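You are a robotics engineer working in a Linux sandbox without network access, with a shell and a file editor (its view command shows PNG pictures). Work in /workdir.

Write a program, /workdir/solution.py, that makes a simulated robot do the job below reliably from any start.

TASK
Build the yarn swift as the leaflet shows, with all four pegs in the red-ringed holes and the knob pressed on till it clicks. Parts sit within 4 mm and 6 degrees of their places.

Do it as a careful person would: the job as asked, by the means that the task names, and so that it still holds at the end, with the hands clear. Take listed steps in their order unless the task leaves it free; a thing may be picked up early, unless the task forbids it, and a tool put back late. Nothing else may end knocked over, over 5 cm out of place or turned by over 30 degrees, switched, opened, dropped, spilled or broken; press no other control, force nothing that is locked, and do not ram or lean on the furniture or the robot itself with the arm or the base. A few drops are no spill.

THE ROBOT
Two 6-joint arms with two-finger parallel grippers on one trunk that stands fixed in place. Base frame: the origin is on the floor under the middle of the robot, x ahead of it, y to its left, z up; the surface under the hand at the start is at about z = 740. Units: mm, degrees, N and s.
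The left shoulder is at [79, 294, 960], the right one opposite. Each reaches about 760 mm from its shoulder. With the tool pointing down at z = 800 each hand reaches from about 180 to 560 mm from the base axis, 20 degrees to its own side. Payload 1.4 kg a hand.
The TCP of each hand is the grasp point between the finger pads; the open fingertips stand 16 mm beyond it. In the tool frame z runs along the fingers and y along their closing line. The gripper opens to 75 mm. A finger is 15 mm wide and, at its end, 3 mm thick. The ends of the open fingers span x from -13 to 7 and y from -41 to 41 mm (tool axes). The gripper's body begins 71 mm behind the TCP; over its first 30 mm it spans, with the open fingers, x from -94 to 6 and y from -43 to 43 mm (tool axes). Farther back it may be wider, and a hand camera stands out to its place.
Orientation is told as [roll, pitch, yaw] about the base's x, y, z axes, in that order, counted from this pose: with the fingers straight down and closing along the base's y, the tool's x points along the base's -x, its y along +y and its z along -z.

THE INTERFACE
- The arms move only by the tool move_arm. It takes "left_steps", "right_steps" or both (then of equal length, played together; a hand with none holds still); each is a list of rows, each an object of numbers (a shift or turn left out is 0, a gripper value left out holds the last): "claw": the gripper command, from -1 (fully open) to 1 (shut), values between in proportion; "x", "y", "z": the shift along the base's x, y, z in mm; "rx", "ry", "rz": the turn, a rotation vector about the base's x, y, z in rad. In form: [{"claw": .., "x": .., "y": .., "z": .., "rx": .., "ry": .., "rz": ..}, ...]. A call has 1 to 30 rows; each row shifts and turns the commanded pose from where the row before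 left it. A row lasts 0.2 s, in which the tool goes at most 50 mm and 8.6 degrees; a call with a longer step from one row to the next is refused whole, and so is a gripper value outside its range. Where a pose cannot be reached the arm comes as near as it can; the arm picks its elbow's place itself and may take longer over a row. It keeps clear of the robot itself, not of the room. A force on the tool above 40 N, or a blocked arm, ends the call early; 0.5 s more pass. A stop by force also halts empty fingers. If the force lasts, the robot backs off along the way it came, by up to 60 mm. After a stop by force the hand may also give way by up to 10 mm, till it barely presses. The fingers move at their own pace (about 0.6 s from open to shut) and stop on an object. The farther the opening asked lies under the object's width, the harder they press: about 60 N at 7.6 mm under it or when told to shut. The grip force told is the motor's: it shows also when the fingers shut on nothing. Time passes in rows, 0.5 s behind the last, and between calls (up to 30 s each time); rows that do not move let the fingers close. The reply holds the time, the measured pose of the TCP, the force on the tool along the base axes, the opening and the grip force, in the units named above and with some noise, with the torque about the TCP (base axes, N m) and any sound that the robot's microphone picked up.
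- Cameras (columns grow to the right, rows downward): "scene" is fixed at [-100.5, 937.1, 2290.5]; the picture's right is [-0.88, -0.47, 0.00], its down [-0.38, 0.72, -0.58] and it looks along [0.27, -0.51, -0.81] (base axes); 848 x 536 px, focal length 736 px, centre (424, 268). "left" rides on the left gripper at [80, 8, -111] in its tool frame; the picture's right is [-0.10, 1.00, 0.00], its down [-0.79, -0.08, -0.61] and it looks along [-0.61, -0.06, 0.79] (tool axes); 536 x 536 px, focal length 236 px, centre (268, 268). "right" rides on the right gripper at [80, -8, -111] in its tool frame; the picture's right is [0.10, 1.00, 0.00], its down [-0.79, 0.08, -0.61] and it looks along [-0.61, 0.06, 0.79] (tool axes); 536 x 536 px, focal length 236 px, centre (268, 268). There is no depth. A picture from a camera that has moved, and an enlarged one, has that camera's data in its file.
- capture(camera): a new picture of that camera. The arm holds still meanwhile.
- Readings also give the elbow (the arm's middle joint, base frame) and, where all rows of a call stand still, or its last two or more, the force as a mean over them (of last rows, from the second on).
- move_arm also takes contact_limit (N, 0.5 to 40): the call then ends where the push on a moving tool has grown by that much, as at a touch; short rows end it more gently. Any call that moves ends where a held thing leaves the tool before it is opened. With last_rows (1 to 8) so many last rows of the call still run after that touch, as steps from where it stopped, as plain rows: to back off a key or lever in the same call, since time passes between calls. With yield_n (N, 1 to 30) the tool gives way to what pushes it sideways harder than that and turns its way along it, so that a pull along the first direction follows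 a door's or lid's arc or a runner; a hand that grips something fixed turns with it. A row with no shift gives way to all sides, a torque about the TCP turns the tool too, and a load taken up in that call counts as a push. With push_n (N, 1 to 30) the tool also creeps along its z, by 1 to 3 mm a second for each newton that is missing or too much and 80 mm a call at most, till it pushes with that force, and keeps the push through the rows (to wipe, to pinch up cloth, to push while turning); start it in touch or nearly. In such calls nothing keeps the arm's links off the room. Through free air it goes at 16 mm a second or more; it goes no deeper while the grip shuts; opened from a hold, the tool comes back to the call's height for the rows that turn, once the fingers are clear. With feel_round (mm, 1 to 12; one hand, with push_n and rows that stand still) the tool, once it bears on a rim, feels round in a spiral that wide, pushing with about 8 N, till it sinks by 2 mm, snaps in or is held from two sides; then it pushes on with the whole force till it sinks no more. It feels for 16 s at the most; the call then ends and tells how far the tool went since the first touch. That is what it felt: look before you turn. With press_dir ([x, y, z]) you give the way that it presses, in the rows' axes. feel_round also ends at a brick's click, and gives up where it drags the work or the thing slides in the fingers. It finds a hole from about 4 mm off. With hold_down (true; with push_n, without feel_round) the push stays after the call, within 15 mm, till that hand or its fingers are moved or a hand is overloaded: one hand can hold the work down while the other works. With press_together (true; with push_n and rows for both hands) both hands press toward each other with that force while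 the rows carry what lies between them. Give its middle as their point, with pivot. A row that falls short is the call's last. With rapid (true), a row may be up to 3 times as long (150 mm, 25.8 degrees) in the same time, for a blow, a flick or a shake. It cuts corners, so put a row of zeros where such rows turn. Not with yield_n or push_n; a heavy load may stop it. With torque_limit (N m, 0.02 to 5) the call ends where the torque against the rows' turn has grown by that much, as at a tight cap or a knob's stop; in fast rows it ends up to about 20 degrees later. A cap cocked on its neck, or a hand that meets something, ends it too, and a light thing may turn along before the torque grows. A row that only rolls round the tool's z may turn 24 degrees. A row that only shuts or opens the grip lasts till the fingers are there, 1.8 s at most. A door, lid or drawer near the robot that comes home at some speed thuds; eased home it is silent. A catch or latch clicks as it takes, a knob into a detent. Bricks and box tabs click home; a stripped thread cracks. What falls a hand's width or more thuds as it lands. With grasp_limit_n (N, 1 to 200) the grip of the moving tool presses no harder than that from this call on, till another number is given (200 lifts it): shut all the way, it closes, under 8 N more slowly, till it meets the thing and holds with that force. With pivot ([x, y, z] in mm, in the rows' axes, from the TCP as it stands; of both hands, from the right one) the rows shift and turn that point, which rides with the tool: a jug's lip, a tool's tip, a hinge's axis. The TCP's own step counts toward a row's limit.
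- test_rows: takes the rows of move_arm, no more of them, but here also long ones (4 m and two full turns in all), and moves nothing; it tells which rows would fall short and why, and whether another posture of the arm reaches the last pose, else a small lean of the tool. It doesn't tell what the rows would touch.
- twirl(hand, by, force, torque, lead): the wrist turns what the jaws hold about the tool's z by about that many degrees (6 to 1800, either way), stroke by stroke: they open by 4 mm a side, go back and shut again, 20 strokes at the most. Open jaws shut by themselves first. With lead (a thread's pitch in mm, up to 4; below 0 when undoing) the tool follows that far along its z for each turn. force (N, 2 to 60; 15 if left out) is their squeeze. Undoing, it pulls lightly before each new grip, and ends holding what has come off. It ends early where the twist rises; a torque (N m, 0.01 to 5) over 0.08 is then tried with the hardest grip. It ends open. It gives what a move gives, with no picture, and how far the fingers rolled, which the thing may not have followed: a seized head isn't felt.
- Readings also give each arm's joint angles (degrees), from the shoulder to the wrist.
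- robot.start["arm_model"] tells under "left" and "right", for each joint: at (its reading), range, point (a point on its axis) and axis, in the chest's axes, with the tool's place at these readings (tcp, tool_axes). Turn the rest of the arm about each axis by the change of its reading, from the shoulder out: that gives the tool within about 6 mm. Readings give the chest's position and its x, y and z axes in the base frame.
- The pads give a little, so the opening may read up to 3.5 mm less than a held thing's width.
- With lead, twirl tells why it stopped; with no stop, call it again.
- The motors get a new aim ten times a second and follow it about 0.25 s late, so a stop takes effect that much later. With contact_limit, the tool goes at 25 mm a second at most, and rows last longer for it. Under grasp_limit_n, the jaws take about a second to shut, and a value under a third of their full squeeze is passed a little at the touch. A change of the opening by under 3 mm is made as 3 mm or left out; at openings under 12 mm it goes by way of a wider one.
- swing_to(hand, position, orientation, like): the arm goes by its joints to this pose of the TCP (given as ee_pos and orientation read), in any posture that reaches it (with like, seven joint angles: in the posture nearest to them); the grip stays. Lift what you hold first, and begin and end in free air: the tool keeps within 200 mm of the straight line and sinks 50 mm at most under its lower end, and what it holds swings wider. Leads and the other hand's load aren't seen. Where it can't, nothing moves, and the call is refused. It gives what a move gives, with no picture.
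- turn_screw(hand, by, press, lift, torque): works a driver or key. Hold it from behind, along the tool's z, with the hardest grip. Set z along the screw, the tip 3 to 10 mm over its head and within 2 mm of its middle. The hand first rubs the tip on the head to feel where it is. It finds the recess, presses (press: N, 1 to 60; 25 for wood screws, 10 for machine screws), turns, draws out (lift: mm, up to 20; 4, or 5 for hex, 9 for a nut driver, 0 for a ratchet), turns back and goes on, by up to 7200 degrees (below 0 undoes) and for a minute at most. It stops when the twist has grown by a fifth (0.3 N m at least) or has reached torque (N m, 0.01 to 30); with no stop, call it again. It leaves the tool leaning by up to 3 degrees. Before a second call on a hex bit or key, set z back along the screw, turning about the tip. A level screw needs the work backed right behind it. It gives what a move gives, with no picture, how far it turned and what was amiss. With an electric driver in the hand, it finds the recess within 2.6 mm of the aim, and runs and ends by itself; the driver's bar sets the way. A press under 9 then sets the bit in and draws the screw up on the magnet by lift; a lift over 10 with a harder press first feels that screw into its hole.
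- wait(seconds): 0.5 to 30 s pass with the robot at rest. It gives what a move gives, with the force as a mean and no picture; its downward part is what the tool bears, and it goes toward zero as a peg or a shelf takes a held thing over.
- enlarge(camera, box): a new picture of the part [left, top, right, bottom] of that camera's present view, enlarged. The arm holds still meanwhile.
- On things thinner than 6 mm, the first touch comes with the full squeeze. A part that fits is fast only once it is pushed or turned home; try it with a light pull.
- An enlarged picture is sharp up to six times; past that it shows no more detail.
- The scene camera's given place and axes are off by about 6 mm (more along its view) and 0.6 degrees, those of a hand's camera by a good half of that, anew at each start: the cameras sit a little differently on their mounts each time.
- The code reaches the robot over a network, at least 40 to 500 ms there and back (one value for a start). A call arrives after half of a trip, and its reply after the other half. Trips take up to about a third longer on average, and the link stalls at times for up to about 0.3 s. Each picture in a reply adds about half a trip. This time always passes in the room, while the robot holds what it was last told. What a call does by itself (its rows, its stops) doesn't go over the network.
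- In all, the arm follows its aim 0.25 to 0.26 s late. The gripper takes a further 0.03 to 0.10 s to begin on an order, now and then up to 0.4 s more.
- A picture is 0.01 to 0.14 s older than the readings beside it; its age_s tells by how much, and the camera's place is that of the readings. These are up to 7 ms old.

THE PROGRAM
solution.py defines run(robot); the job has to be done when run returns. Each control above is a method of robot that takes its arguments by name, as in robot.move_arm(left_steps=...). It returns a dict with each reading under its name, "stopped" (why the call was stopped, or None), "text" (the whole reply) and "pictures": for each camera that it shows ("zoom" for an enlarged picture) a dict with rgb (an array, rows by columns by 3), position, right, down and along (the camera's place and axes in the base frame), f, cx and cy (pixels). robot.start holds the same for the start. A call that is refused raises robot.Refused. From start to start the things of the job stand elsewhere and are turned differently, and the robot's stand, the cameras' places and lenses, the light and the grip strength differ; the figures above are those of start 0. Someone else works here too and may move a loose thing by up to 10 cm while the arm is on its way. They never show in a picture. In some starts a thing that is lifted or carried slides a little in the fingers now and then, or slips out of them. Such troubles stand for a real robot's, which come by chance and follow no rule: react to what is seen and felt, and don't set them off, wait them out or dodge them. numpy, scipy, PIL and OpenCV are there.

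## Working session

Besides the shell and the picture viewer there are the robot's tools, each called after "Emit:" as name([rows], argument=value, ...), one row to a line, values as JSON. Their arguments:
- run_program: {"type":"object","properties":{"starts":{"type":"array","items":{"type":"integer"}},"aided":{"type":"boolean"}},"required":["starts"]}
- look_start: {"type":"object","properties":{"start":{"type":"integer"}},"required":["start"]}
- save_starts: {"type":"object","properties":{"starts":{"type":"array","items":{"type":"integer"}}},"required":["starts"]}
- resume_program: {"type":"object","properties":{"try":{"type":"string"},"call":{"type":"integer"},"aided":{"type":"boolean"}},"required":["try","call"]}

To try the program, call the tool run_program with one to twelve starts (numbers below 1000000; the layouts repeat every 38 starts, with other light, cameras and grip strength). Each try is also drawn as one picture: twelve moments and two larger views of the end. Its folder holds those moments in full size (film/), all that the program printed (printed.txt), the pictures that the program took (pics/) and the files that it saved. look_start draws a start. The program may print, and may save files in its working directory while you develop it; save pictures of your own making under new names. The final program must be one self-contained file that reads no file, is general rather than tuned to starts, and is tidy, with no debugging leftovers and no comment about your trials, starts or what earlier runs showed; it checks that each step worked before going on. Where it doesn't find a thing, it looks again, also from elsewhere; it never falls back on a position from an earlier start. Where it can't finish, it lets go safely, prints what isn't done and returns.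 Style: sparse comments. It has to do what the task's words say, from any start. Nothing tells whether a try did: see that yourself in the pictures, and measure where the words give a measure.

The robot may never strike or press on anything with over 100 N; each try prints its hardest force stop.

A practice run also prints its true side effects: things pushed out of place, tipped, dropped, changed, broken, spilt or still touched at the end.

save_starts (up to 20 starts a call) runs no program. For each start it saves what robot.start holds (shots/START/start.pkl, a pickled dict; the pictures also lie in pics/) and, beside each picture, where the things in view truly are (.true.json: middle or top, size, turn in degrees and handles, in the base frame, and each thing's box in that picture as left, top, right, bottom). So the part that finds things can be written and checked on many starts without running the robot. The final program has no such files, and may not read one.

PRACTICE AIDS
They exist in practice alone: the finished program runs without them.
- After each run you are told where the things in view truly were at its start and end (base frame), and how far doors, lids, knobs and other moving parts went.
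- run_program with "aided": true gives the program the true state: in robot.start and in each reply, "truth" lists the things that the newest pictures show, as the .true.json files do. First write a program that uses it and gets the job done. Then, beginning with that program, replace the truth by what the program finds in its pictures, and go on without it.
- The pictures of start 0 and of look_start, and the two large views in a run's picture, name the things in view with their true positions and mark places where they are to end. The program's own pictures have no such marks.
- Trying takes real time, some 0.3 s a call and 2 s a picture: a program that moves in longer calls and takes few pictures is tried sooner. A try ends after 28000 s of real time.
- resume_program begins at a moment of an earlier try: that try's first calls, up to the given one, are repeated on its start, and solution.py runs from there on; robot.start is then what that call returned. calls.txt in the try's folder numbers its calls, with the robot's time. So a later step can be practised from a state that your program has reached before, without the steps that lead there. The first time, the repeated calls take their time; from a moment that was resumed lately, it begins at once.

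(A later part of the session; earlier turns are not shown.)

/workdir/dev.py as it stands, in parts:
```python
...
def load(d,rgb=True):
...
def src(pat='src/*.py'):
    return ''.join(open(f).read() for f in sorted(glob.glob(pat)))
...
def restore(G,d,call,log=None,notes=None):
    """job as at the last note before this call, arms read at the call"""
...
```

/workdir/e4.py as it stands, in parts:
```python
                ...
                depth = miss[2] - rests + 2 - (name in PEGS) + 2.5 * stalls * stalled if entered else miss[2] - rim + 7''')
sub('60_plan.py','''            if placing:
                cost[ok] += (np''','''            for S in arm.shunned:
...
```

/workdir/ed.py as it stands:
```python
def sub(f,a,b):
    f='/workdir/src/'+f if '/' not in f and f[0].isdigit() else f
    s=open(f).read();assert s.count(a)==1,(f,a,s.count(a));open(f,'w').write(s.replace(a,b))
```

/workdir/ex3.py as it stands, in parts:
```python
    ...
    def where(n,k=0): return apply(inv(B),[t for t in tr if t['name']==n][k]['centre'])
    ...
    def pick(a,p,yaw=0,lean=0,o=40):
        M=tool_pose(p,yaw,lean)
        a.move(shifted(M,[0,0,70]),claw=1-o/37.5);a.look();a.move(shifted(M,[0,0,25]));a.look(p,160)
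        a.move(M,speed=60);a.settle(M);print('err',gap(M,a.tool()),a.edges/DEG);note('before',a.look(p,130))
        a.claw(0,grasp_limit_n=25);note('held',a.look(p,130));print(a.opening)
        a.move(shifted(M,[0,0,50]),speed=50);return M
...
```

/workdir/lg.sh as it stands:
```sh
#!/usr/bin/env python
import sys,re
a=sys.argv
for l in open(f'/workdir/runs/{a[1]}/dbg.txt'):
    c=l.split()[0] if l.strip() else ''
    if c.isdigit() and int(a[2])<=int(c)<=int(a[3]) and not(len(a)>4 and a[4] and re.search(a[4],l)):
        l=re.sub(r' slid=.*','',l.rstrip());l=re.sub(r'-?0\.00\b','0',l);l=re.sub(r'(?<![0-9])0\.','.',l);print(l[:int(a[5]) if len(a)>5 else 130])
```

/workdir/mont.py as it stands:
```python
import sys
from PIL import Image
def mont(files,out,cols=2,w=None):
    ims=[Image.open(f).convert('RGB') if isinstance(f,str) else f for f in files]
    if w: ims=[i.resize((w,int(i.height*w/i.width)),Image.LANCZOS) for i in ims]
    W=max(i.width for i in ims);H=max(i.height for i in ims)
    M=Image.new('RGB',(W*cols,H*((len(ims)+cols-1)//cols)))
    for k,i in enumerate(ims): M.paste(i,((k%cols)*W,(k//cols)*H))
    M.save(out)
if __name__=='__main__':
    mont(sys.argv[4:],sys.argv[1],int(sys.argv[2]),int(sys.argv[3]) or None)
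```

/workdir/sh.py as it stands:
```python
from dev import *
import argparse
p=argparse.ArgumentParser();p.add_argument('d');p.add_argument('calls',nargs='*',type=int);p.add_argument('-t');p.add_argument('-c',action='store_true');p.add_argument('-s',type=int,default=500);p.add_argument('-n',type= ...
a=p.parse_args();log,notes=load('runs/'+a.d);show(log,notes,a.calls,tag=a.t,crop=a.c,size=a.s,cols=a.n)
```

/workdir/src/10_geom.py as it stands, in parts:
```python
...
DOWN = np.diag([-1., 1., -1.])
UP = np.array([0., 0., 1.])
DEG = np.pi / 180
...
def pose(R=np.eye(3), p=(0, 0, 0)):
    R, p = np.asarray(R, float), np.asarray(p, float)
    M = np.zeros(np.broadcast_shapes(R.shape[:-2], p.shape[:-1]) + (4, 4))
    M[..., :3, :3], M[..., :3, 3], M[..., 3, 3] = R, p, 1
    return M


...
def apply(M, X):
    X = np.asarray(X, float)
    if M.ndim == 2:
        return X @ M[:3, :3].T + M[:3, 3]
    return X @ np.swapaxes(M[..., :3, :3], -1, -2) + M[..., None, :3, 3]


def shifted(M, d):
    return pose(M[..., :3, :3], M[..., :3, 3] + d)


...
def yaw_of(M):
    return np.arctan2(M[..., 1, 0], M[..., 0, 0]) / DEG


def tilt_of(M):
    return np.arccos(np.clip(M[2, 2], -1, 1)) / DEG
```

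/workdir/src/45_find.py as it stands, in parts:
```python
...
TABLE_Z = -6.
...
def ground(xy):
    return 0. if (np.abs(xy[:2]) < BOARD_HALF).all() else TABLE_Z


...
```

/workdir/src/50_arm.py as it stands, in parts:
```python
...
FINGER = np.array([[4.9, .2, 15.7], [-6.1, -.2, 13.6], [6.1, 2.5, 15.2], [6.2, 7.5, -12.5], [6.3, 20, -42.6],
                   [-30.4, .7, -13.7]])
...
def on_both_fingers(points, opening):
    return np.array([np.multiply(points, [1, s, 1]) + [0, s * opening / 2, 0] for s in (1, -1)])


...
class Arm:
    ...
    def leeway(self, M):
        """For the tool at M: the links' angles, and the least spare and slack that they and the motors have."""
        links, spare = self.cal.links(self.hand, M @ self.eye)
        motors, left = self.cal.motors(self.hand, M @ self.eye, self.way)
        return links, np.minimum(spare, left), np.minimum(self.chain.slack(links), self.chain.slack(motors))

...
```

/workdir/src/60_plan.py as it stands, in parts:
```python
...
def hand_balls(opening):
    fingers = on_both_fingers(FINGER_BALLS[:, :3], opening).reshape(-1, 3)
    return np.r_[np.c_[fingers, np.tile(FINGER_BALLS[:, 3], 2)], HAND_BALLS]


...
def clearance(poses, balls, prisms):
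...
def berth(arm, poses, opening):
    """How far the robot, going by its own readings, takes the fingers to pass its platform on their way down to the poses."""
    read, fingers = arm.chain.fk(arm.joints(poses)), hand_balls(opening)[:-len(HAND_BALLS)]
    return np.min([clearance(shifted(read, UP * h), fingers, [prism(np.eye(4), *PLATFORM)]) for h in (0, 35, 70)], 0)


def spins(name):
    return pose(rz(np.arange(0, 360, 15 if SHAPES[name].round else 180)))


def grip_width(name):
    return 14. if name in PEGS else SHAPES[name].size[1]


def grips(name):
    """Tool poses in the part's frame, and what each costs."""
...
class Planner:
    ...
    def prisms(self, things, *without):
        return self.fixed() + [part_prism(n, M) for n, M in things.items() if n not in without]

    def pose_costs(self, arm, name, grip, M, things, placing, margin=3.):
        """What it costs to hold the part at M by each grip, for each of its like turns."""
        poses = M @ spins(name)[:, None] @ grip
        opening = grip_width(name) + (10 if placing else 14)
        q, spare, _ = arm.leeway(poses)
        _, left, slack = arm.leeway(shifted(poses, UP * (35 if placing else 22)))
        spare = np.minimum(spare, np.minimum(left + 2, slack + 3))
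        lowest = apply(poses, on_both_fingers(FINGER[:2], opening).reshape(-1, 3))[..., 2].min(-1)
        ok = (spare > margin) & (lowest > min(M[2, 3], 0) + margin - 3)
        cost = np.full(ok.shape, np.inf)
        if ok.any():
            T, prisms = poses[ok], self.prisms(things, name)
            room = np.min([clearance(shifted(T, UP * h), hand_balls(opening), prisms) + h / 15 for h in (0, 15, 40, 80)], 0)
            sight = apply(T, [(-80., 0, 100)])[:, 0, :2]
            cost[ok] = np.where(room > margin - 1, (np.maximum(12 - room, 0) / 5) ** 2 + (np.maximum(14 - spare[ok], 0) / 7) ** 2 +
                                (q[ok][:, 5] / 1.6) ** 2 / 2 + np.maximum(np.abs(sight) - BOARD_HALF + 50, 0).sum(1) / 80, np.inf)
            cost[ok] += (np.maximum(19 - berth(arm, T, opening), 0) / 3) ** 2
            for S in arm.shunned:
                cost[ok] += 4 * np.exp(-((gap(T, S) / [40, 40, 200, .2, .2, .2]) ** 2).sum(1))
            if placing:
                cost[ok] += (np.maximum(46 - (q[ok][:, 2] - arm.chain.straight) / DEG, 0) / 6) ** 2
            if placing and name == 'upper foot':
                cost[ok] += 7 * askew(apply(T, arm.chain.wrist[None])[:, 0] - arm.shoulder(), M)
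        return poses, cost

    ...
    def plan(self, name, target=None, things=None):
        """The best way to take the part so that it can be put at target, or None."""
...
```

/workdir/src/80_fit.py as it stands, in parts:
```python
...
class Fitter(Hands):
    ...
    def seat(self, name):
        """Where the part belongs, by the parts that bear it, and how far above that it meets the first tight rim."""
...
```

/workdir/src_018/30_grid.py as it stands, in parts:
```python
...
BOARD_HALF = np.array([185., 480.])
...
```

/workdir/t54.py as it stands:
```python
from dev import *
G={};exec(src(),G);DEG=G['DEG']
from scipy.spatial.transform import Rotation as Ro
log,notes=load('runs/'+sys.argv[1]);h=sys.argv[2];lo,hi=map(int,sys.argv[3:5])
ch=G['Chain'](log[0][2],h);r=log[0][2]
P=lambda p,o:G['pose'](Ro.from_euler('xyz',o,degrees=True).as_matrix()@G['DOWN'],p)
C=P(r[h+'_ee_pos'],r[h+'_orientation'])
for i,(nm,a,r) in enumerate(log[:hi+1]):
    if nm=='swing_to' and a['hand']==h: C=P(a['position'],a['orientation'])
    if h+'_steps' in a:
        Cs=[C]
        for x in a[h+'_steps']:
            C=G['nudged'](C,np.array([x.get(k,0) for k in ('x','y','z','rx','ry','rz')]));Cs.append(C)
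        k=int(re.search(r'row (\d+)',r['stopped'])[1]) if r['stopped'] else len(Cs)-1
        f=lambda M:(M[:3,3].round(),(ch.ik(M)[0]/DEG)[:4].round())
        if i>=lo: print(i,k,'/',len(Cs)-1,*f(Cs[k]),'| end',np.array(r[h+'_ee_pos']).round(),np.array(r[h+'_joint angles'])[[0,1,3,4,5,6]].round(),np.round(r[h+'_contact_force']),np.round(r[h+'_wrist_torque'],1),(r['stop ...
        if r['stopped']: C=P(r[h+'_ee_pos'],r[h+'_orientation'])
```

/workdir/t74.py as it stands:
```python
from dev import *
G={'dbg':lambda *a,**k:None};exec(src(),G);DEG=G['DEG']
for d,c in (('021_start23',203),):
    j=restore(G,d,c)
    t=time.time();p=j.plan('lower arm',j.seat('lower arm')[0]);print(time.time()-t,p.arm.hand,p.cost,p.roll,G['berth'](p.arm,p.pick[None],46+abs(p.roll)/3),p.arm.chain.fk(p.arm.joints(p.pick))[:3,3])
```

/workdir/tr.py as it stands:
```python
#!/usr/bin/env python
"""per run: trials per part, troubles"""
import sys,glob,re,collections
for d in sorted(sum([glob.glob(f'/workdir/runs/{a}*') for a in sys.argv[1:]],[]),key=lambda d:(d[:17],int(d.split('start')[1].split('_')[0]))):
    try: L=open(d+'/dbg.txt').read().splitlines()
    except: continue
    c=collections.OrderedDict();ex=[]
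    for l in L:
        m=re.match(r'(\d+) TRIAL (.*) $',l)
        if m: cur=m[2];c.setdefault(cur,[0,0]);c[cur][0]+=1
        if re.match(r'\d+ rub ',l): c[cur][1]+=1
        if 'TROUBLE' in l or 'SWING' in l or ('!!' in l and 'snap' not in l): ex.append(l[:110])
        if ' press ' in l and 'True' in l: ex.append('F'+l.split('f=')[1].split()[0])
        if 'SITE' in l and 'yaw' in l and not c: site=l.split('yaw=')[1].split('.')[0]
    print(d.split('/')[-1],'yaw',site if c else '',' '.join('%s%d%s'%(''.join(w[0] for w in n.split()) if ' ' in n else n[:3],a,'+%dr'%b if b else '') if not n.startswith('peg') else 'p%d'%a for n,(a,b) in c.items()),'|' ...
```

Emit:
run_program(starts=[76,51,52,53,54,55,56,59,60,62,63,47])

```text
start 76: the program ran to its end; ended at 771 s after 400 calls; force stops 0; side effects: none; picture: runs/024_start76/film.png
truly, at the start (base frame, mm): lower swift foot middle [579.0, 205.0, 758.0], turned -80.0 degrees; upper swift foot middle [419.0, 321.0, 758.0], turned 93.0 degrees; swift spindle middle [501.0, -280.0, 795.0], turned -90.0 degrees; swift riser middle [500.0, 428.0, 761.0], turned -109.0 degrees; bearing ring middle [293.0, 317.0, 749.0], turned 81.0 degrees; lower swift arm middle [351.0, 268.0, 755.0], turned -90.0 degrees; upper swift arm middle [414.0, -361.0, 755.0], turned 84.0 degrees; swift peg middle [501.0, -180.0, 805.0], turned -90.0 degrees; swift peg middle [501.0, -230.0, 805.0], turned -90.0 degrees; swift peg middle [501.0, -330.0, 805.0], turned -90.0 degrees; swift peg middle [501.0, -380.0, 805.0], turned -90.0 degrees; swift knob middle [494.0, 233.0, 757.0], turned -174.0 degrees; blue project board middle [481.0, 30.0, 743.0], turned -90.0 degrees; peg block middle [501.0, -280.0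, 756.0], turned -90.0 degrees
truly, at the end (base frame, mm): lower swift foot middle [395.0, -41.0, 758.0], turned -30.0 degrees; upper swift foot middle [395.0, -42.0, 758.0], turned -120.0 degrees; swift spindle middle [395.0, -42.0, 794.0], turned -75.0 degrees; swift riser middle [394.0, -42.0, 785.0], turned -169.0 degrees; bearing ring middle [293.0, 317.0, 749.0], turned 81.0 degrees; lower swift arm middle [351.0, 268.0, 755.0], turned -90.0 degrees; upper swift arm middle [414.0, -361.0, 755.0], turned 84.0 degrees; swift peg middle [501.0, -180.0, 805.0], turned -90.0 degrees; swift peg middle [501.0, -230.0, 805.0], turned -90.0 degrees; swift peg middle [501.0, -330.0, 805.0], turned -90.0 degrees; swift peg middle [501.0, -380.0, 805.0], turned -90.0 degrees; swift knob middle [494.0, 233.0, 757.0], turned -174.0 degrees; peg block middle [501.0, -280.0, 756.0], turned -90.0 degrees
Trouble: the ring is not where it was
Trouble: no hand can take the ring
Trouble: no hand can take the ring
Trouble: no hand can take the ring
Trouble: no hand can take the ring
Trouble: no hand can take the ring
Trouble: no hand can take the ring
Trouble: no hand can take the ring
Trouble: no hand can take the ring
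Trouble: no hand can take the ring
Trouble: no hand can take the ring
Trouble: no hand can take the ring
Not done: ring, lower arm, upper arm, peg 1, peg 2, peg 3, peg 4, knob
calls 401 time 771.2 cpu 106

start 51: the program ran to its end; ended at 749 s after 444 calls; force stops 0; side effects: none; picture: runs/024_start51/film.png
truly, at the start (base frame, mm): lower swift foot middle [572.0, -182.0, 758.0], turned -95.0 degrees; upper swift foot middle [470.0, 511.0, 757.0], turned 120.0 degrees; swift spindle middle [452.0, -272.0, 795.0], turned -90.0 degrees; swift riser middle [564.0, 307.0, 761.0], turned -75.0 degrees; bearing ring middle [365.0, 67.0, 750.0], turned 85.0 degrees; lower swift arm middle [300.0, 276.0, 755.0], turned -90.0 degrees; upper swift arm middle [302.0, -200.0, 755.0], turned -90.0 degrees; swift peg middle [452.0, -172.0, 805.0], turned -90.0 degrees; swift peg middle [452.0, -222.0, 805.0], turned -90.0 degrees; swift peg middle [452.0, -322.0, 805.0], turned -90.0 degrees; swift peg middle [452.0, -372.0, 805.0], turned -90.0 degrees; swift knob middle [582.0, 384.0, 757.0], turned -106.0 degrees; blue project board middle [431.0, 38.0, 743.0], turned -90.0 degrees; peg block middle [452.0, -272.0, 756.0], turned -90.0 degrees
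truly, at the end (base frame, mm): lower swift foot middle [442.0, 23.0, 758.0], turned -105.0 degrees; upper swift foot middle [442.0, 23.0, 758.0], turned 165.0 degrees; swift riser middle [441.0, 23.0, 785.0], turned 163.0 degrees; lower swift arm middle [440.0, 22.0, 817.0], turned -60.0 degrees; upper swift arm middle [440.0, 22.0, 817.0], turned -150.0 degrees; swift peg middle [574.0, 100.0, 865.0], turned -105.0 degrees; swift peg middle [363.0, 157.0, 865.0], turned -45.0 degrees; swift peg middle [517.0, -112.0, 865.0], turned -31.0 degrees; swift peg middle [306.0, -55.0, 864.0], turned -30.0 degrees; swift knob middle [440.0, 22.0, 840.0], turned 134.0 degrees; peg block middle [452.0, -272.0, 756.0], turned -90.0 degrees
The swift is built.
calls 445 time 748.4 cpu 89

start 52: the program ran to its end; ended at 987 s after 556 calls; force stops 0; side effects: none; picture: runs/024_start52/film.png
truly, at the start (base frame, mm): lower swift foot middle [580.0, 49.0, 758.0], turned 77.0 degrees; upper swift foot middle [426.0, 340.0, 758.0], turned -90.0 degrees; swift spindle middle [501.0, -280.0, 795.0], turned -90.0 degrees; swift riser middle [507.0, 283.0, 761.0], turned -64.0 degrees; bearing ring middle [633.0, 272.0, 750.0], turned 77.0 degrees; lower swift arm middle [351.0, 268.0, 755.0], turned -90.0 degrees; upper swift arm middle [338.0, -259.0, 755.0], turned 85.0 degrees; swift peg middle [501.0, -180.0, 805.0], turned -90.0 degrees; swift peg middle [501.0, -230.0, 805.0], turned -90.0 degrees; swift peg middle [501.0, -330.0, 805.0], turned -90.0 degrees; swift peg middle [501.0, -380.0, 805.0], turned -90.0 degrees; swift knob middle [475.0, -6.0, 757.0], turned 103.0 degrees; peg block middle [501.0, -280.0, 756.0], turned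 -90.0 degrees; blue project board middle [481.0, 30.0, 743.0], turned -90.0 degrees
truly, at the end (base frame, mm): lower swift foot middle [402.0, -38.0, 758.0], turned -30.0 degrees; upper swift foot middle [402.0, -38.0, 758.0], turned -120.0 degrees; swift riser middle [402.0, -38.0, 785.0], turned -109.0 degrees; lower swift arm middle [401.0, -38.0, 817.0], turned 15.0 degrees; upper swift arm middle [401.0, -39.0, 817.0], turned -75.0 degrees; swift peg middle [551.0, 2.0, 865.0], turned -30.0 degrees; swift peg middle [361.0, 111.0, 865.0], turned -45.0 degrees; swift peg middle [441.0, -189.0, 864.0], turned -30.0 degrees; swift peg middle [252.0, -78.0, 865.0], turned -75.0 degrees; swift knob middle [402.0, -38.0, 840.0], turned 59.0 degrees; peg block middle [501.0, -280.0, 756.0], turned -90.0 degrees
Trouble: the lower foot is not where it was
Trouble: the right arm stopped short: stopped in row 9 (right hand): the held thing left the tool; the commanded pose is now the measured one
The swift is built.
calls 557 time 987.1 cpu 135

start 53: the program ran to its end; ended at 623 s after 397 calls; force stops 0; side effects: none; picture: runs/024_start53/film.png
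truly, at the start (base frame, mm): lower swift foot middle [470.0, -4.0, 758.0], turned -76.0 degrees; upper swift foot middle [326.0, 240.0, 758.0], turned -90.0 degrees; swift spindle middle [401.0, -380.0, 795.0], turned -90.0 degrees; swift riser middle [517.0, 318.0, 761.0], turned 116.0 degrees; bearing ring middle [389.0, 247.0, 750.0], turned -144.0 degrees; lower swift arm middle [251.0, 168.0, 755.0], turned -90.0 degrees; upper swift arm middle [250.0, -424.0, 755.0], turned -78.0 degrees; swift peg middle [401.0, -280.0, 805.0], turned -90.0 degrees; swift peg middle [401.0, -330.0, 805.0], turned -90.0 degrees; swift peg middle [401.0, -430.0, 805.0], turned -90.0 degrees; swift peg middle [401.0, -480.0, 805.0], turned -90.0 degrees; swift knob middle [307.0, 37.0, 757.0], turned -169.0 degrees; blue project board middle [381.0, -70.0, 743.0], turned -90.0 degrees; peg block middle [401.0, -380.0, 756.0], turned -90.0 degrees; swift leaflet middle [682.0, 31.0, 873.0], turned -91.0 degrees
truly, at the end (base frame, mm): lower swift foot middle [380.0, -81.0, 758.0], turned 15.0 degrees; upper swift foot middle [380.0, -82.0, 758.0], turned -75.0 degrees; swift riser middle [380.0, -82.0, 785.0], turned 160.0 degrees; lower swift arm middle [379.0, -83.0, 817.0], turned 58.0 degrees; upper swift arm middle [379.0, -83.0, 817.0], turned -31.0 degrees; swift peg middle [460.0, 50.0, 865.0], turned -46.0 degrees; swift peg middle [512.0, -162.0, 865.0], turned -31.0 degrees; swift peg middle [246.0, -3.0, 865.0], turned -45.0 degrees; swift peg middle [298.0, -215.0, 865.0], turned -61.0 degrees; swift knob middle [379.0, -83.0, 840.0], turned 86.0 degrees; peg block middle [401.0, -380.0, 756.0], turned -90.0 degrees
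The swift is built.
calls 398 time 622.6 cpu 85

start 54: the program ran to its end; ended at 800 s after 467 calls; force stops 0; side effects: none; picture: runs/024_start54/film.png
truly, at the start (base frame, mm): lower swift foot middle [518.0, 175.0, 758.0], turned -173.0 degrees; upper swift foot middle [624.0, 400.0, 758.0], turned -92.0 degrees; swift spindle middle [500.0, -214.0, 795.0], turned -90.0 degrees; swift riser middle [473.0, 269.0, 761.0], turned 166.0 degrees; bearing ring middle [409.0, 247.0, 750.0], turned 92.0 degrees; lower swift arm middle [352.0, 334.0, 755.0], turned -90.0 degrees; upper swift arm middle [371.0, -125.0, 755.0], turned 90.0 degrees; swift peg middle [500.0, -114.0, 805.0], turned -90.0 degrees; swift peg middle [500.0, -164.0, 805.0], turned -90.0 degrees; swift peg middle [499.0, -264.0, 805.0], turned -90.0 degrees; swift peg middle [499.0, -314.0, 805.0], turned -90.0 degrees; swift knob middle [464.0, 88.0, 757.0], turned 156.0 degrees; peg block middle [500.0, -214.0, 756.0], turned -90.0 degrees
truly, at the end (base frame, mm): lower swift foot middle [385.0, 39.0, 758.0], turned 153.0 degrees; upper swift foot middle [385.0, 39.0, 758.0], turned 63.0 degrees; swift riser middle [385.0, 39.0, 785.0], turned 153.0 degrees; lower swift arm middle [385.0, 40.0, 817.0], turned -162.0 degrees; upper swift arm middle [385.0, 40.0, 817.0], turned 108.0 degrees; swift peg middle [531.0, 89.0, 865.0], turned -102.0 degrees; swift peg middle [337.0, 188.0, 865.0], turned -12.0 degrees; swift peg middle [432.0, -108.0, 865.0], turned -42.0 degrees; swift peg middle [237.0, -9.0, 865.0], turned -72.0 degrees; swift knob middle [385.0, 39.0, 840.0], turned 151.0 degrees; peg block middle [500.0, -214.0, 756.0], turned -90.0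 degrees
The swift is built.
calls 468 time 799.4 cpu 107

start 55: the program ran to its end; ended at 1086 s after 583 calls; force stops 0; side effects: none; picture: runs/024_start55/film.png
truly, at the start (base frame, mm): lower swift foot middle [499.0, -97.0, 758.0], turned -113.0 degrees; upper swift foot middle [427.0, 213.0, 758.0], turned -90.0 degrees; swift spindle middle [506.0, -407.0, 795.0], turned -90.0 degrees; swift riser middle [543.0, 191.0, 761.0], turned -12.0 degrees; bearing ring middle [624.0, 62.0, 750.0], turned -31.0 degrees; lower swift arm middle [333.0, 127.0, 755.0], turned -88.0 degrees; upper swift arm middle [356.0, -336.0, 755.0], turned -90.0 degrees; swift peg middle [506.0, -307.0, 805.0], turned -90.0 degrees; swift peg middle [506.0, -357.0, 805.0], turned -90.0 degrees; swift peg middle [507.0, -457.0, 805.0], turned -90.0 degrees; swift peg middle [507.0, -507.0, 805.0], turned -90.0 degrees; swift knob middle [600.0, 187.0, 757.0], turned -169.0 degrees; peg block middle [506.0, -407.0, 756.0], turned -90.0 degrees; blue project board middle [484.0, -97.0, 743.0], turned -90.0 degrees
truly, at the end (base frame, mm): lower swift foot middle [416.0, -18.0, 758.0], turned -60.0 degrees; upper swift foot middle [417.0, -18.0, 758.0], turned -150.0 degrees; swift riser middle [416.0, -18.0, 785.0], turned -44.0 degrees; lower swift arm middle [415.0, -18.0, 817.0], turned -13.0 degrees; upper swift arm middle [415.0, -18.0, 817.0], turned 77.0 degrees; swift peg middle [450.0, 133.0, 865.0], turned -28.0 degrees; swift peg middle [566.0, -52.0, 865.0], turned -27.0 degrees; swift peg middle [264.0, 15.0, 865.0], turned -58.0 degrees; swift peg middle [380.0, -169.0, 865.0], turned -73.0 degrees; swift knob middle [415.0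, -18.0, 840.0], turned -154.0 degrees; peg block middle [506.0, -407.0, 756.0], turned -90.0 degrees
Trouble: the left arm stopped short: stopped in row 6 (left hand): the held thing left the tool; the commanded pose is now the measured one
Trouble: the riser is not where it was
The swift is built.
calls 584 time 1086.1 cpu 129

start 56: the program ran to its end; ended at 665 s after 426 calls; force stops 0; side effects: none; picture: runs/024_start56/film.png
truly, at the start (base frame, mm): lower swift foot middle [519.0, 123.0, 758.0], turned 29.0 degrees; upper swift foot middle [439.0, 391.0, 758.0], turned 85.0 degrees; swift spindle middle [501.0, -280.0, 795.0], turned -90.0 degrees; swift riser middle [559.0, 424.0, 761.0], turned 134.0 degrees; bearing ring middle [622.0, 290.0, 750.0], turned 84.0 degrees; lower swift arm middle [351.0, 268.0, 755.0], turned -90.0 degrees; upper swift arm middle [340.0, -243.0, 755.0], turned 81.0 degrees; swift peg middle [501.0, -180.0, 805.0], turned -90.0 degrees; swift peg middle [501.0, -230.0, 805.0], turned -90.0 degrees; swift peg middle [501.0, -330.0, 805.0], turned -90.0 degrees; swift peg middle [501.0, -380.0, 805.0], turned -90.0 degrees; swift knob middle [526.0, 350.0, 757.0], turned -173.0 degrees; blue project board middle [481.0, 30.0, 743.0], turned -90.0 degrees; peg block middle [501.0, -280.0, 756.0], turned -90.0 degrees
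truly, at the end (base frame, mm): lower swift foot middle [400.0, -38.0, 758.0], turned -29.0 degrees; upper swift foot middle [400.0, -39.0, 758.0], turned -120.0 degrees; swift riser middle [400.0, -38.0, 785.0], turned 75.0 degrees; lower swift arm middle [400.0, -38.0, 817.0], turned 17.0 degrees; upper swift arm middle [400.0, -38.0, 817.0], turned 107.0 degrees; swift peg middle [548.0, 6.0, 865.0], turned -29.0 degrees; swift peg middle [356.0, 111.0, 865.0], turned -42.0 degrees; swift peg middle [443.0, -187.0, 865.0], turned -134.0 degrees; swift peg middle [251.0, -81.0, 865.0], turned -58.0 degrees; swift knob middle [400.0, -38.0, 840.0], turned 83.0 degrees; peg block middle [501.0, -280.0, 756.0], turned -90.0 degrees
The swift is built.
calls 427 time 664.7 cpu 88

start 59: the program ran to its end; ended at 763 s after 441 calls; force stops 0; side effects: none; picture: runs/024_start59/film.png
truly, at the start (base frame, mm): lower swift foot middle [465.0, 86.0, 758.0], turned -95.0 degrees; upper swift foot middle [426.0, 340.0, 758.0], turned -90.0 degrees; swift spindle middle [501.0, -280.0, 795.0], turned -90.0 degrees; swift riser middle [568.0, 434.0, 761.0], turned -78.0 degrees; bearing ring middle [492.0, 434.0, 750.0], turned -23.0 degrees; lower swift arm middle [351.0, 268.0, 755.0], turned -90.0 degrees; upper swift arm middle [351.0, -208.0, 755.0], turned -90.0 degrees; swift peg middle [501.0, -180.0, 805.0], turned -90.0 degrees; swift peg middle [501.0, -230.0, 805.0], turned -90.0 degrees; swift peg middle [501.0, -330.0, 805.0], turned -90.0 degrees; swift peg middle [501.0, -380.0, 805.0], turned -90.0 degrees; swift knob middle [481.0, 245.0, 757.0], turned 18.0 degrees; blue project board middle [481.0, 30.0, 743.0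], turned -90.0 degrees; peg block middle [501.0, -280.0, 756.0], turned -90.0 degrees
truly, at the end (base frame, mm): lower swift foot middle [401.0, -40.0, 758.0], turned -30.0 degrees; upper swift foot middle [400.0, -40.0, 758.0], turned -120.0 degrees; swift riser middle [401.0, -39.0, 785.0], turned -79.0 degrees; lower swift arm middle [402.0, -39.0, 817.0], turned 15.0 degrees; upper swift arm middle [402.0, -39.0, 817.0], turned -76.0 degrees; swift peg middle [551.0, -1.0, 865.0], turned -30.0 degrees; swift peg middle [364.0, 111.0, 865.0], turned -46.0 degrees; swift peg middle [440.0, -190.0, 865.0], turned -46.0 degrees; swift peg middle [252.0, -78.0, 865.0], turned -75.0 degrees; swift knob middle [401.0, -39.0, 840.0], turned 19.0 degrees; peg block middle [501.0, -279.0, 756.0], turned -89.0 degrees
The swift is built.
calls 442 time 763.3 cpu 86

start 60: the program ran to its end; ended at 877 s after 506 calls; force stops 0; side effects: none; picture: runs/024_start60/film.png
truly, at the start (base frame, mm): lower swift foot middle [528.0, -120.0, 758.0], turned -175.0 degrees; upper swift foot middle [603.0, 178.0, 758.0], turned -84.0 degrees; swift spindle middle [504.0, -325.0, 795.0], turned -90.0 degrees; swift riser middle [596.0, 369.0, 761.0], turned -4.0 degrees; bearing ring middle [469.0, 33.0, 750.0], turned -162.0 degrees; lower swift arm middle [355.0, 224.0, 755.0], turned -90.0 degrees; upper swift arm middle [354.0, -252.0, 755.0], turned -90.0 degrees; swift peg middle [504.0, -225.0, 805.0], turned -90.0 degrees; swift peg middle [504.0, -275.0, 805.0], turned -90.0 degrees; swift peg middle [504.0, -375.0, 805.0], turned -90.0 degrees; swift peg middle [504.0, -425.0, 805.0], turned -90.0 degrees; swift knob middle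 [517.0, 449.0, 757.0], turned 90.0 degrees; blue project board middle [484.0, -15.0, 743.0], turned -90.0 degrees; peg block middle [504.0, -325.0, 756.0], turned -90.0 degrees
truly, at the end (base frame, mm): lower swift foot middle [402.0, -91.0, 758.0], turned -131.0 degrees; upper swift foot middle [402.0, -91.0, 758.0], turned -41.0 degrees; swift riser middle [402.0, -90.0, 785.0], turned -30.0 degrees; lower swift arm middle [401.0, -89.0, 817.0], turned -87.0 degrees; upper swift arm middle [401.0, -89.0, 817.0], turned -177.0 degrees; swift peg middle [556.0, -81.0, 865.0], turned -11.0 degrees; swift peg middle [393.0, 66.0, 865.0], turned -42.0 degrees; swift peg middle [410.0, -244.0, 865.0], turned -102.0 degrees; swift peg middle [246.0, -98.0, 865.0], turned -71.0 degrees; swift knob middle [401.0, -90.0, 840.0], turned 49.0 degrees; peg block middle [502.0, -325.0, 756.0], turned -90.0 degrees
Trouble: the upper foot is not where it was
The swift is built.
calls 507 time 877.3 cpu 109

start 62: the program ran to its end; ended at 682 s after 412 calls; force stops 0; side effects: none; picture: runs/024_start62/film.png
truly, at the start (base frame, mm): lower swift foot middle [420.0, -37.0, 758.0], turned 170.0 degrees; upper swift foot middle [371.0, 311.0, 758.0], turned 93.0 degrees; swift spindle middle [404.0, -387.0, 795.0], turned -90.0 degrees; swift riser middle [533.0, 170.0, 761.0], turned -87.0 degrees; bearing ring middle [464.0, 202.0, 750.0], turned 77.0 degrees; lower swift arm middle [254.0, 161.0, 755.0], turned -90.0 degrees; upper swift arm middle [258.0, -469.0, 755.0], turned 86.0 degrees; swift peg middle [404.0, -287.0, 805.0], turned -90.0 degrees; swift peg middle [404.0, -337.0, 805.0], turned -90.0 degrees; swift peg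 middle [404.0, -437.0, 805.0], turned -90.0 degrees; swift peg middle [404.0, -487.0, 805.0], turned -90.0 degrees; swift knob middle [513.0, 315.0, 757.0], turned -157.0 degrees; blue project board middle [384.0, -77.0, 743.0], turned -90.0 degrees; peg block middle [404.0, -387.0, 756.0], turned -90.0 degrees
truly, at the end (base frame, mm): lower swift foot middle [400.0, -19.0, 758.0], turned 155.0 degrees; upper swift foot middle [400.0, -19.0, 758.0], turned -115.0 degrees; swift riser middle [400.0, -19.0, 785.0], turned -22.0 degrees; lower swift arm middle [401.0, -19.0, 817.0], turned 20.0 degrees; upper swift arm middle [401.0, -19.0, 817.0], turned -70.0 degrees; swift peg middle [546.0, 35.0, 865.0], turned -40.0 degrees; swift peg middle [348.0, 127.0, 865.0], turned -41.0 degrees; swift peg middle [454.0, -165.0, 864.0], turned -26.0 degrees; swift peg middle [256.0, -73.0, 865.0], turned -25.0 degrees; swift knob middle [400.0, -19.0, 840.0], turned -122.0 degrees; peg block middle [404.0, -387.0, 756.0], turned -91.0 degrees
The swift is built.
calls 413 time 682.1 cpu 84

start 63: the program ran to its end; ended at 824 s after 482 calls; force stops 0; side effects: none; picture: runs/024_start63/film.png
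truly, at the start (base frame, mm): lower swift foot middle [423.0, -64.0, 758.0], turned -89.0 degrees; upper swift foot middle [357.0, 367.0, 758.0], turned -93.0 degrees; swift spindle middle [407.0, -374.0, 795.0], turned -89.0 degrees; swift riser middle [482.0, 59.0, 761.0], turned -124.0 degrees; bearing ring middle [333.0, -59.0, 750.0], turned 100.0 degrees; lower swift arm middle [252.0, 154.0, 755.0], turned -89.0 degrees; upper swift arm middle [263.0, -320.0, 755.0], turned 75.0 degrees; swift peg middle [405.0, -274.0, 805.0], turned -89.0 degrees; swift peg middle [406.0, -324.0, 805.0], turned -89.0 degrees; swift peg middle [407.0, -424.0, 805.0], turned -89.0 degrees; swift peg middle [408.0, -474.0, 805.0], turned -89.0 degrees; swift knob middle [444.0, 392.0, 757.0], turned -179.0 degrees; peg block middle [407.0, -374.0, 756.0], turned -89.0 degrees; blue project board middle [383.0, -65.0, 743.0], turned -89.0 degrees
truly, at the end (base frame, mm): lower swift foot middle [400.0, -21.0, 758.0], turned 161.0 degrees; upper swift foot middle [400.0, -21.0, 758.0], turned 71.0 degrees; swift riser middle [399.0, -22.0, 785.0], turned -127.0 degrees; lower swift arm middle [400.0, -22.0, 817.0], turned 27.0 degrees; upper swift arm middle [400.0, -22.0, 817.0], turned 116.0 degrees; swift peg middle [537.0, 48.0, 865.0], turned -63.0 degrees; swift peg middle [331.0, 117.0, 865.0], turned -34.0 degrees; swift peg middle [468.0, -161.0, 865.0], turned -18.0 degrees; swift peg middle [261.0, -92.0, 865.0], turned -34.0 degrees; swift knob middle [399.0, -22.0, 840.0], turned 176.0 degrees; peg block middle [406.0, -374.0, 756.0], turned -90.0 degrees
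Trouble: the lower arm is not where it was
The swift is built.
calls 483 time 824.3 cpu 102

start 47: the program ran to its end; ended at 820 s after 495 calls; force stops 0; side effects: none; picture: runs/024_start47/film.png
truly, at the start (base frame, mm): lower swift foot middle [508.0, 175.0, 758.0], turned -165.0 degrees; upper swift foot middle [595.0, 414.0, 758.0], turned -33.0 degrees; swift spindle middle [498.0, -221.0, 795.0], turned -90.0 degrees; swift riser middle [482.0, 540.0, 761.0], turned -17.0 degrees; bearing ring middle [421.0, 85.0, 750.0], turned 135.0 degrees; lower swift arm middle [347.0, 327.0, 755.0], turned -90.0 degrees; upper swift arm middle [610.0, -110.0, 755.0], turned -85.0 degrees; swift peg middle [498.0, -121.0, 805.0], turned -90.0 degrees; swift peg middle [498.0, -171.0, 805.0], turned -90.0 degrees; swift peg middle [498.0, -271.0, 805.0], turned -90.0 degrees; swift peg middle [498.0, -321.0, 805.0], turned -90.0 degrees; swift knob middle [455.0, 287.0, 757.0], turned -40.0 degrees; blue project board middle [478.0, 89.0, 743.0], turned -90.0 degrees; peg block middle [498.0, -221.0, 756.0], turned -90.0 degrees
truly, at the end (base frame, mm): lower swift foot middle [383.0, -33.0, 758.0], turned 115.0 degrees; upper swift foot middle [383.0, -33.0, 758.0], turned 25.0 degrees; swift riser middle [382.0, -33.0, 785.0], turned -70.0 degrees; lower swift arm middle [381.0, -33.0, 817.0], turned 159.0 degrees; upper swift arm middle [381.0, -33.0, 817.0], turned -111.0 degrees; swift peg middle [526.0, -89.0, 865.0], turned -126.0 degrees; swift peg middle [436.0, 111.0, 865.0], turned -51.0 degrees; swift peg middle [236.0, 22.0, 865.0], turned -96.0 degrees; swift peg middle [326.0, -178.0, 865.0], turned -66.0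 degrees; swift knob middle [382.0, -33.0, 840.0], turned -60.0 degrees; peg block middle [497.0, -221.0, 756.0], turned -90.0 degrees
The swift is built.
calls 496 time 819.6 cpu 94
```

```bash
cd /workdir; python tr.py 024 | sed 's/text=[^|]*|//' | cut -c1-200; for r in 024_start52 024_start55; do c=$(grep "left the tool" runs/$r/dbg.txt | head -1 | cut -d' ' -f1); echo $r $c; ./lg.sh $r $((c-14)) $c 'rest|loose|over|stand' 100; h=$(grep "left the tool" runs/$r/dbg.txt | head -1 | grep -o "left joints\|right joints" | cut -d' ' -f1); python t54.py $r $h $((c-1)) $c | cut -c1-120; done; grep "ring" runs/024_start76/dbg.txt | head -9 | cut -c1-120
```

```text
024_start47 yaw 115 uf2 spi1 ris1 rin1 la1 ua1+4r p1 p1 p1 p1 kno1 | F14
024_start51 yaw 75 uf1 spi1 ris1 rin1 la1+4r ua1+2r p1 p1 p1 p1 kno1 | F14
024_start52 yaw 150 uf1 spi1 ris1 rin1 la1 ua2+5r p1 p1 p1 p1 kno1 | 62 TROUBLE e=the lower foot is not where it was | 297 !!  stopped in row 9 (right hand): t | 297 TROUBLE e=the right arm stopped sh
024_start53 yaw 15 uf1 spi1 ris1 rin1 la1 ua1+3r p1 p1 p1 p1 kno1 | F14
024_start54 yaw 155 uf3 spi1 ris1 rin1 la1 ua1+1r p1 p1 p1 p1 kno1 | F14
024_start55 yaw 120 uf2 spi1 ris1 rin1 la1 ua3+2r p1 p1 p1 p1 kno1 | 29 !!  stopped in row 6 (left hand): the  | 29 TROUBLE e=the left arm stopped short: stopped in row 6 (left hand): the held thing l
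024_start56 yaw 150 uf1 spi1 ris1 rin1 la1+1r ua1+1r p1 p1 p1 p1 kno1 | F14
024_start59 yaw 150 uf2 spi1 ris1 rin1 la1+4r ua1+2r p1 p1 p1 p1 kno1 | F18
024_start60 yaw 49 uf1 spi1 ris1 rin1 la2+6r ua1+5r p1 p1 p1 p1 kno1 | 64 TROUBLE e=the upper foot is not where it was | F18
024_start62 yaw 155 uf2 spi1 ris1 rin1 la1 ua1+1r p1 p1 p1 p1 kno1 | F14
024_start63 yaw 160 uf1 spi1 ris1 rin1 la1 ua1+3r p3 p1 p1 p1 kno1 | 273 TROUBLE e=the lower arm is not where it was | F14
024_start76 yaw 150 uf2 spi1 ris1 | 151 TROUBLE e=the ring is not where it was | 176 TROUBLE e=no hand can take the ring | 198 TROUBLE e=no hand can take the ring | 220 TROUBLE e=no hand can take the 
024_start52 297
284 built lower arm v284 sup .79/655 miss=[-1.34 .29 .32 -.19 .10 -.05]
285 spindle v285 sup .71/94 top=[-.05 -.54 89.02]
285 take upper arm hand=right cost=.71 roll=0
293 at grip miss=[.05 .77 .34 .02 -.08 .03]
294 shut opening=31.40
295 gripped v295 sup .86/292 moved=[-.51 -.08 -.02 .04 -.05 -.10] grip=[33.43 .33 18.50]
297 !! text=right joints allow a turn about the tool's z of: [220.0, -20.0] | stopped in row 9 (righ
297 TROUBLE e=the right arm stopped short: stopped in row 9 (right hand): the held thing left the to
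296 7 / 7 [ 402. -356.  803.] [ -2.  27. 113.  39.] | end [ 391. -354.  788.] [ -2.  29. 114.  39.  89. -90.] [-0.  0. -
297 9 / 9 [ 394. -354.  922.] [ -2.  15. 100.  65.] | end [ 390. -354.  910.] [ -2.  17. 101.  64.  89. -90.] [-0. -0. -
024_start55 29
15 survey v15 located=True
17 survey v17 located=True
19 survey v19 located=True
19 fingers support=.80 off=[3.57 1.26 -.22]
19 middle middle=[-50 0 0]
20 candidate block at=[20.12 -309.72 .01] yaw=89.97 sup=.78 score=.78
20 candidate block at=[-131.59 -219.88 -.01] yaw=84.79 sup=.26 score=.26
20 candidate block at=[-150.55 243.51 -.02] yaw=89.72 sup=.39 score=.39
20 twin own=.22 twin=.66 score=0
20 candidate lower arm at=[-129.85 -237.89 .01] yaw=89.98 sup=.71 score=-.60
20 twin own=.73 twin=.62 score=0
20 candidate lower arm at=[-149.79 224.91 .09] yaw=91.74 sup=.76 score=.76
20 candidate lower arm at=[-139.08 5.00 .03] yaw=93.30 sup=.32 score=.32
20 candidate upper arm at=[-129.85 -237.90 0] yaw=89.98 sup=.74 score=.74
20 candidate upper arm at=[-133.97 -17.84 .01] yaw=92.28 sup=.25 score=.25
20 candidate upper arm at=[-129.51 -450.02 0] yaw=90.10 sup=.30 score=.30
20 twin own=.16 twin=.75 score=0
20 candidate lower foot at=[-54.59 310.38 -.02] yaw=90.02 sup=.57 score=-1.20
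20 twin own=.77 twin=.40 score=0
20 candidate lower foot at=[15.22 .04 -.04] yaw=66.50 sup=.80 score=.80
20 candidate lower foot at=[-54.65 450.79 -.01] yaw=90.02 sup=.37 score=.37
20 candidate upper foot at=[-54.66 310.25 -.01] yaw=90.02 sup=.80 score=.80
20 candidate upper foot at=[-54.96 425.20 -.03] yaw=90.31 sup=.39 score=.39
20 candidate upper foot at=[-207.16 293.14 -6.02] yaw=90.58 sup=.31 score=.31
20 candidate riser at=[61.81 288.30 .02] yaw=0 sup=.74 score=.74
20 candidate riser at=[-97.82 -407.00 0] yaw=0 sup=.22 score=.22
20 candidate riser at=[-90.66 -433.71 0] yaw=0 sup=.14 score=.14
20 candidate ring at=[141.34 158.44 -.06] yaw=0 sup=.80 score=.80
20 candidate ring at=[-92.62 -409.68 0] yaw=0 sup=.32 score=.32
20 candidate ring at=[201.48 -213.42 -6.01] yaw=0 sup=.12 score=.12
20 candidate knob at=[118.26 283.30 -.03] yaw=0 sup=.80 score=.80
20 candidate knob at=[-222.52 -232.03 -6.00] yaw=0 sup=.24 score=.24
20 candidate knob at=[-225.66 -577.06 -6.00] yaw=0 sup=.14 score=.14
20 in block peg 1 sup .80/230
20 in block peg 2 sup .80/181
20 in block peg 3 sup .80/148
20 in block peg 4 sup .82/128
20 in block spindle sup .69/148
20 STOCK missing=[] done=0
20 SITE at=[-69.49 76.60] yaw=120 moves=['lower arm', 'lower foot']
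20 take lower arm hand=left cost=1.07 roll=0
26 at grip miss=[.10 -1.68 0 .13 .01 .10]
27 shut opening=31.50
28 gripped v28 sup .80/330 moved=[-1.03 .12 .05 .05 .10 -.18] grip=[32.94 .25 19.08]
29 !! text=left joints allow a turn about the tool's z of: [70.0, -170.0] | stopped in row 6 (left h
29 TROUBLE e=the left arm stopped short: stopped in row 6 (left hand): the held thing left the tool;
29 6 / 7 [335.  86. 807.] [ 42.  31. 106.  40.] | end [328.  90. 793.] [ 43.  32. 107.  39.  89. -43.] [ 0.  1. -3.] [-0
20 candidate ring at=[-188.21 285.40 -5.99] yaw=0.00 sup=0.75 score=0.75
20 candidate ring at=[285.03 -509.78 -6.00] yaw=0.00 sup=0.01 score=0.01
20 candidate ring at=[220.28 260.04 -6.00] yaw=0.00 sup=0.03 score=0.03
147 take ring hand=left cost=3.97 roll=0
151 loose ring v151 sup 0.79/180 moved=[0.60 1.37 6.44 0.45 -17.41 0.06]
151 TROUBLE e=the ring is not where it was
176 still ring sup 0.80/80 
176 TROUBLE e=no hand can take the ring
198 still ring sup 0.75/83 
```

```bash
cd /workdir && cat > t76.py <<'E'
from dev import *
G={'dbg':lambda *a,**k:None};exec(src(),G);DEG=G['DEG'];globals().update({k:v for k,v in G.items() if k not in('src','load')})
j=restore(G,'024_start76',177);name='ring';M=j.things[name];print(M[:3,3],tilt_of(M),M[:3,2])
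arm=j.rig.arms['left'];grip,own=grips(name)
poses=M@spins(name)[:,None]@grip;op=grip_width(name)+14
q,spare,_=arm.leeway(poses)
tips=apply(poses,on_both_fingers(FINGER[:2],op).reshape(-1,3))
room=np.min([clearance(shifted(poses,UP*h),hand_balls(op),j.prisms(j.things,name))+h/15 for h in (0,15,40,80)],0)
for i in range(24):
    if spare[i].max()>3: print(i,int(yaw_of(poses[i,0]@pose(DOWN))),spare[i].round(),tips[i,:,:,2].min(-1).round(1),room[i].round())
print(j.plan(name),j.plan(name,j.seat(name)[0]))
E
python t76.py
```

```text
[-187.08  286.54   -0.43] 16.832146628017735 [-0.29  0.01  0.96]
0 0 [ 21.   9.  -3. -29.  34.] [-0.8 -0.5 -0.   0.4 -0.9] [-13. -24. -24. -47.  18.]
1 15 [ 21.   9.  -3. -23.  34.] [-2.6 -2.3 -1.9 -1.4 -2.7] [-10. -24. -24. -45.  15.]
2 31 [21.  9. -1. -9. 33.] [-4.2 -3.9 -3.5 -3.1 -4.2] [ -1. -17. -24. -29.  12.]
3 46 [20. 10.  1. -4. 31.] [-5.4 -5.1 -4.8 -4.5 -5.4] [13.  0. -6. -7. 11.]
4 60 [18. 10.  5.  3. 27.] [-6.1 -6.  -5.7 -5.5 -6.1] [15. 17. 18. 18. 11.]
5 75 [16. 11.  8. 10. 24.] [-6.4 -6.3 -6.2 -6.1 -6.3] [14. 16. 16. 16. 13.]
6 89 [14. 11. 12.  6. 19.] [-6.2 -6.2 -6.2 -6.2 -6.1] [15. 15. 15. 15. 15.]
7 104 [11. 12.  5. -9. 14.] [-5.4 -5.6 -5.7 -5.8 -6.2] [15. 15. 15. 15. 15.]
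8 118 [  9.   4.  -9. -22.   8.] [-4.3 -4.5 -4.7 -5.  -5.7] [17. 17. 17. 16. 16.]
16 -119 [  4.  -8. -20. -32.   5.] [-4.5 -4.7 -4.9 -5.1 -5.8] [17. 17. 17. 16. 17.]
17 -104 [  9.   8.  -6. -20.  10.] [-5.6 -5.7 -5.8 -5.9 -6.2] [15. 15. 15. 15. 15.]
18 -90 [12. 12.  9. -6. 16.] [-6.2 -6.2 -6.2 -6.2 -6.1] [15. 15. 15. 15. 15.]
19 -75 [14. 11. 11. 10. 21.] [-6.4 -6.3 -6.2 -6.  -6.3] [14. 16. 16. 16. 13.]
20 -61 [17. 10.  7.  7. 25.] [-6.1 -5.9 -5.6 -5.4 -6. ] [15. 17. 18. 18. 11.]
21 -46 [18. 10.  3. -0. 29.] [-5.2 -4.9 -4.6 -4.3 -5.2] [13.  1. -6. -6. 11.]
22 -31 [20.  9.  0. -7. 31.] [-4.  -3.6 -3.3 -2.8 -4. ] [ -1. -17. -24. -21.  12.]
23 -15 [ 21.   9.  -2. -11.  33.] [-2.4 -2.  -1.6 -1.1 -2.5] [-10. -24. -24. -33.  15.]
None None
```

```bash
cd /workdir && python - <<'E'
from ed import sub
sub('45_find.py',"""    return 0. if (np.abs(xy[:2]) < BOARD_HALF).all() else TABLE_Z""","""    return np.where((np.abs(xy[..., :2]) < BOARD_HALF).all(-1), 0., TABLE_Z)""")
sub('60_plan.py',"""        lowest = apply(poses, on_both_fingers(FINGER[:2], opening).reshape(-1, 3))[..., 2].min(-1)
        ok = (spare > margin) & (lowest > min(M[2, 3], 0) + margin - 3)
""","""        tips = apply(poses, on_both_fingers(FINGER[:2], opening).reshape(-1, 3))
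        lowest = (tips[..., 2] - ground(tips)).min(-1)
        ok = (spare > margin) & (lowest > margin - 4.5)
""")
sub('60_plan.py',"""            cost[ok] += (np.maximum(19 - berth(arm, T, opening), 0) / 3) ** 2
""","""            cost[ok] += (np.maximum(19 - berth(arm, T, opening), 0) / 3) ** 2 + 2 * np.maximum(1 - lowest[ok], 0)
""")
E
cat >> t76.py <<'E'
for t in (None,j.seat(name)[0]):
    p=j.plan(name,t);print(p.cost,yaw_of(p.pick@pose(DOWN)),tilt_of(p.pick@pose(DOWN)))
E
python t76.py | tail -2; python t74.py
```

```text
0.5500428286907698 -46.309121828034804 16.832146628017735
4.922951792172461 -46.309121828034804 16.832146628017735
0.17052650451660156 left 7.163970378115483 17 [18.] [213.41 335.2  768.44]
```

```bash
cd /workdir && cat > t77.py <<'E'
from dev import *
for d in sorted(glob.glob('runs/02[1345]_*')):
    log,notes=pickle.load(open(d+'/rec.pkl','rb'));out=[]
    for n in notes:
        if n['tag'].startswith('held '):
            m=n['k']['moved']
            if np.hypot(m[0],m[2])>1.0 or abs(m[4])>1.5: out.append('%s%d[%.1f %.1f %.1f]'%(''.join(w[:2] for w in n['tag'].split()[1:]),n['call'],m[0],m[2],m[4]))
        if n['tag']=='TROUBLE' and 'left the' in n['k']['e']: out.append('OUT%d'%n['call'])
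    if out: print(d[5:],*out[:9])
E
python t77.py | cut -c1-260
```

```text
021_start17 sp108[1.7 0.1 0.7]
021_start23 OUT147
021_start4 sp85[2.0 0.1 1.0] pe4330[1.1 0.0 0.3]
021_start57 ri216[3.8 -5.3 1.9] ri218[-3.4 4.6 -1.5]
021_start58 sp109[1.3 -0.0 1.7]
021_start9 upar39[-1.0 3.4 -1.1]
023_start38 sp86[1.6 0.1 0.6]
023_start39 sp109[1.7 0.1 1.0]
023_start40 sp146[1.2 0.0 0.8]
023_start41 lofo54[1.6 0.9 -1.6] loar211[1.4 6.7 -5.9] pe2319[2.9 -1.9 1.0]
023_start43 OUT32
023_start44 sp224[1.9 -0.1 1.4]
023_start45 upfo72[-4.3 10.0 -6.6] sp108[2.0 0.1 1.1] loar190[-1.0 3.4 -3.3]
023_start46 sp131[2.4 -0.2 1.6] upar255[2.5 0.4 -2.6] upar257[-1.6 3.7 -0.8]
023_start48 sp94[1.8 0.0 1.1] ri170[4.1 -5.7 2.1] ri172[-4.0 5.5 -1.8]
023_start49 loar208[2.8 0.3 -3.2] loar213[-1.8 3.9 -0.7] pe1327[1.2 -1.2 -0.5]
023_start50 sp92[1.6 -0.0 1.8] pe1241[-1.4 -0.1 0.0] pe1243[0.4 -1.9 -0.3] pe1248[0.5 -1.5 0.4]
023_start61 sp110[1.4 0.0 1.0] loar200[2.7 0.3 0.3]
024_start47 upar34[-3.0 10.3 -3.0] lofo58[-0.1 0.9 -2.5] upar300[1.2 0.5 -1.4]
024_start51 sp112[1.1 -0.0 1.3]
024_start52 lofo106[7.5 6.4 5.5] upfo126[-1.2 3.4 -2.9] ri236[0.9 -1.0 0.4] OUT297 pe2440[1.2 -0.2 1.0]
024_start53 loar173[0.0 3.4 -2.3]
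024_start54 pe2348[0.4 -1.1 1.0]
024_start55 OUT29 loar68[-1.4 3.4 -3.3] sp161[6.1 13.3 0.9] upar338[0.0 7.6 -6.2] pe2446[1.1 -1.8 0.8] pe3481[1.0 0.1 0.2]
024_start56 sp107[1.9 0.1 1.2] pe2316[1.7 -1.4 -0.2]
024_start59 upar250[-0.7 3.2 -2.6] pe2313[2.4 -1.5 0.5]
024_start60 loar231[3.1 0.4 0.1] loar233[-2.2 4.0 -0.6] loar252[1.6 0.6 4.2]
024_start63 ri161[4.0 -5.3 2.1] ri163[-3.8 5.0 -1.5] pe1327[3.7 -0.8 -0.0]
```

```bash
cd /workdir && ./lg.sh 024_start63 155 166 'rest' 120; python sh.py 024_start63 159 161 163 -t held -c -s 400 -n 3
```

```text
155 trim error=[-1.16 1.15 0] height=6.84 change=[.40 .01 0] trail=[1.26 .60 .62]
156 trim error=[.23 .02 0] height=6.38 change=[-.04 .05 0] trail=[1.23 .60 .62]
157 held ring v157 sup .82/149 moved=[.02 -.01 -.01 -.01 -.02 .01]
157 stand v157 sup .83/869 moved=[.05 -.03 .06 -.04 -.22 0]
157 hover error=[.30 -.06 0] height=5.98 tilt=.17
157 aligned parts=[.26 .16 0]
159 held ring v159 sup .82/139 moved=[-.02 -.01 0 -.01 -.02 .01]
159 stand v159 sup .83/466 moved=[.04 0 .04 -.04 -.17 -.02]
159 DEPTH ring rim=27.99 miss=[.16 -.35 22.48 -.26 -.44 .02] own=[.37 -.10]
161 held ring v161 sup .73/144 moved=[3.98 .40 -5.30 .12 2.09 -.06]
161 stand v161 sup .83/516 moved=[.02 -.08 0 -.05 -.21 0]
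161 DEPTH ring rim=27.99 miss=[-3.92 5.10 3.23 1.38 1.15 .04] own=[-6.43 .28]
163 held ring v163 sup .78/109 moved=[-3.76 -.28 5.01 -.06 -1.49 .04]
163 stand v163 sup .83/517 moved=[.07 -.01 0 -.06 -.21 -.01]
163 DEPTH ring rim=27.99 miss=[1.40 -1.32 .29 -.26 -.38 .05] own=[1.91 .23]
```

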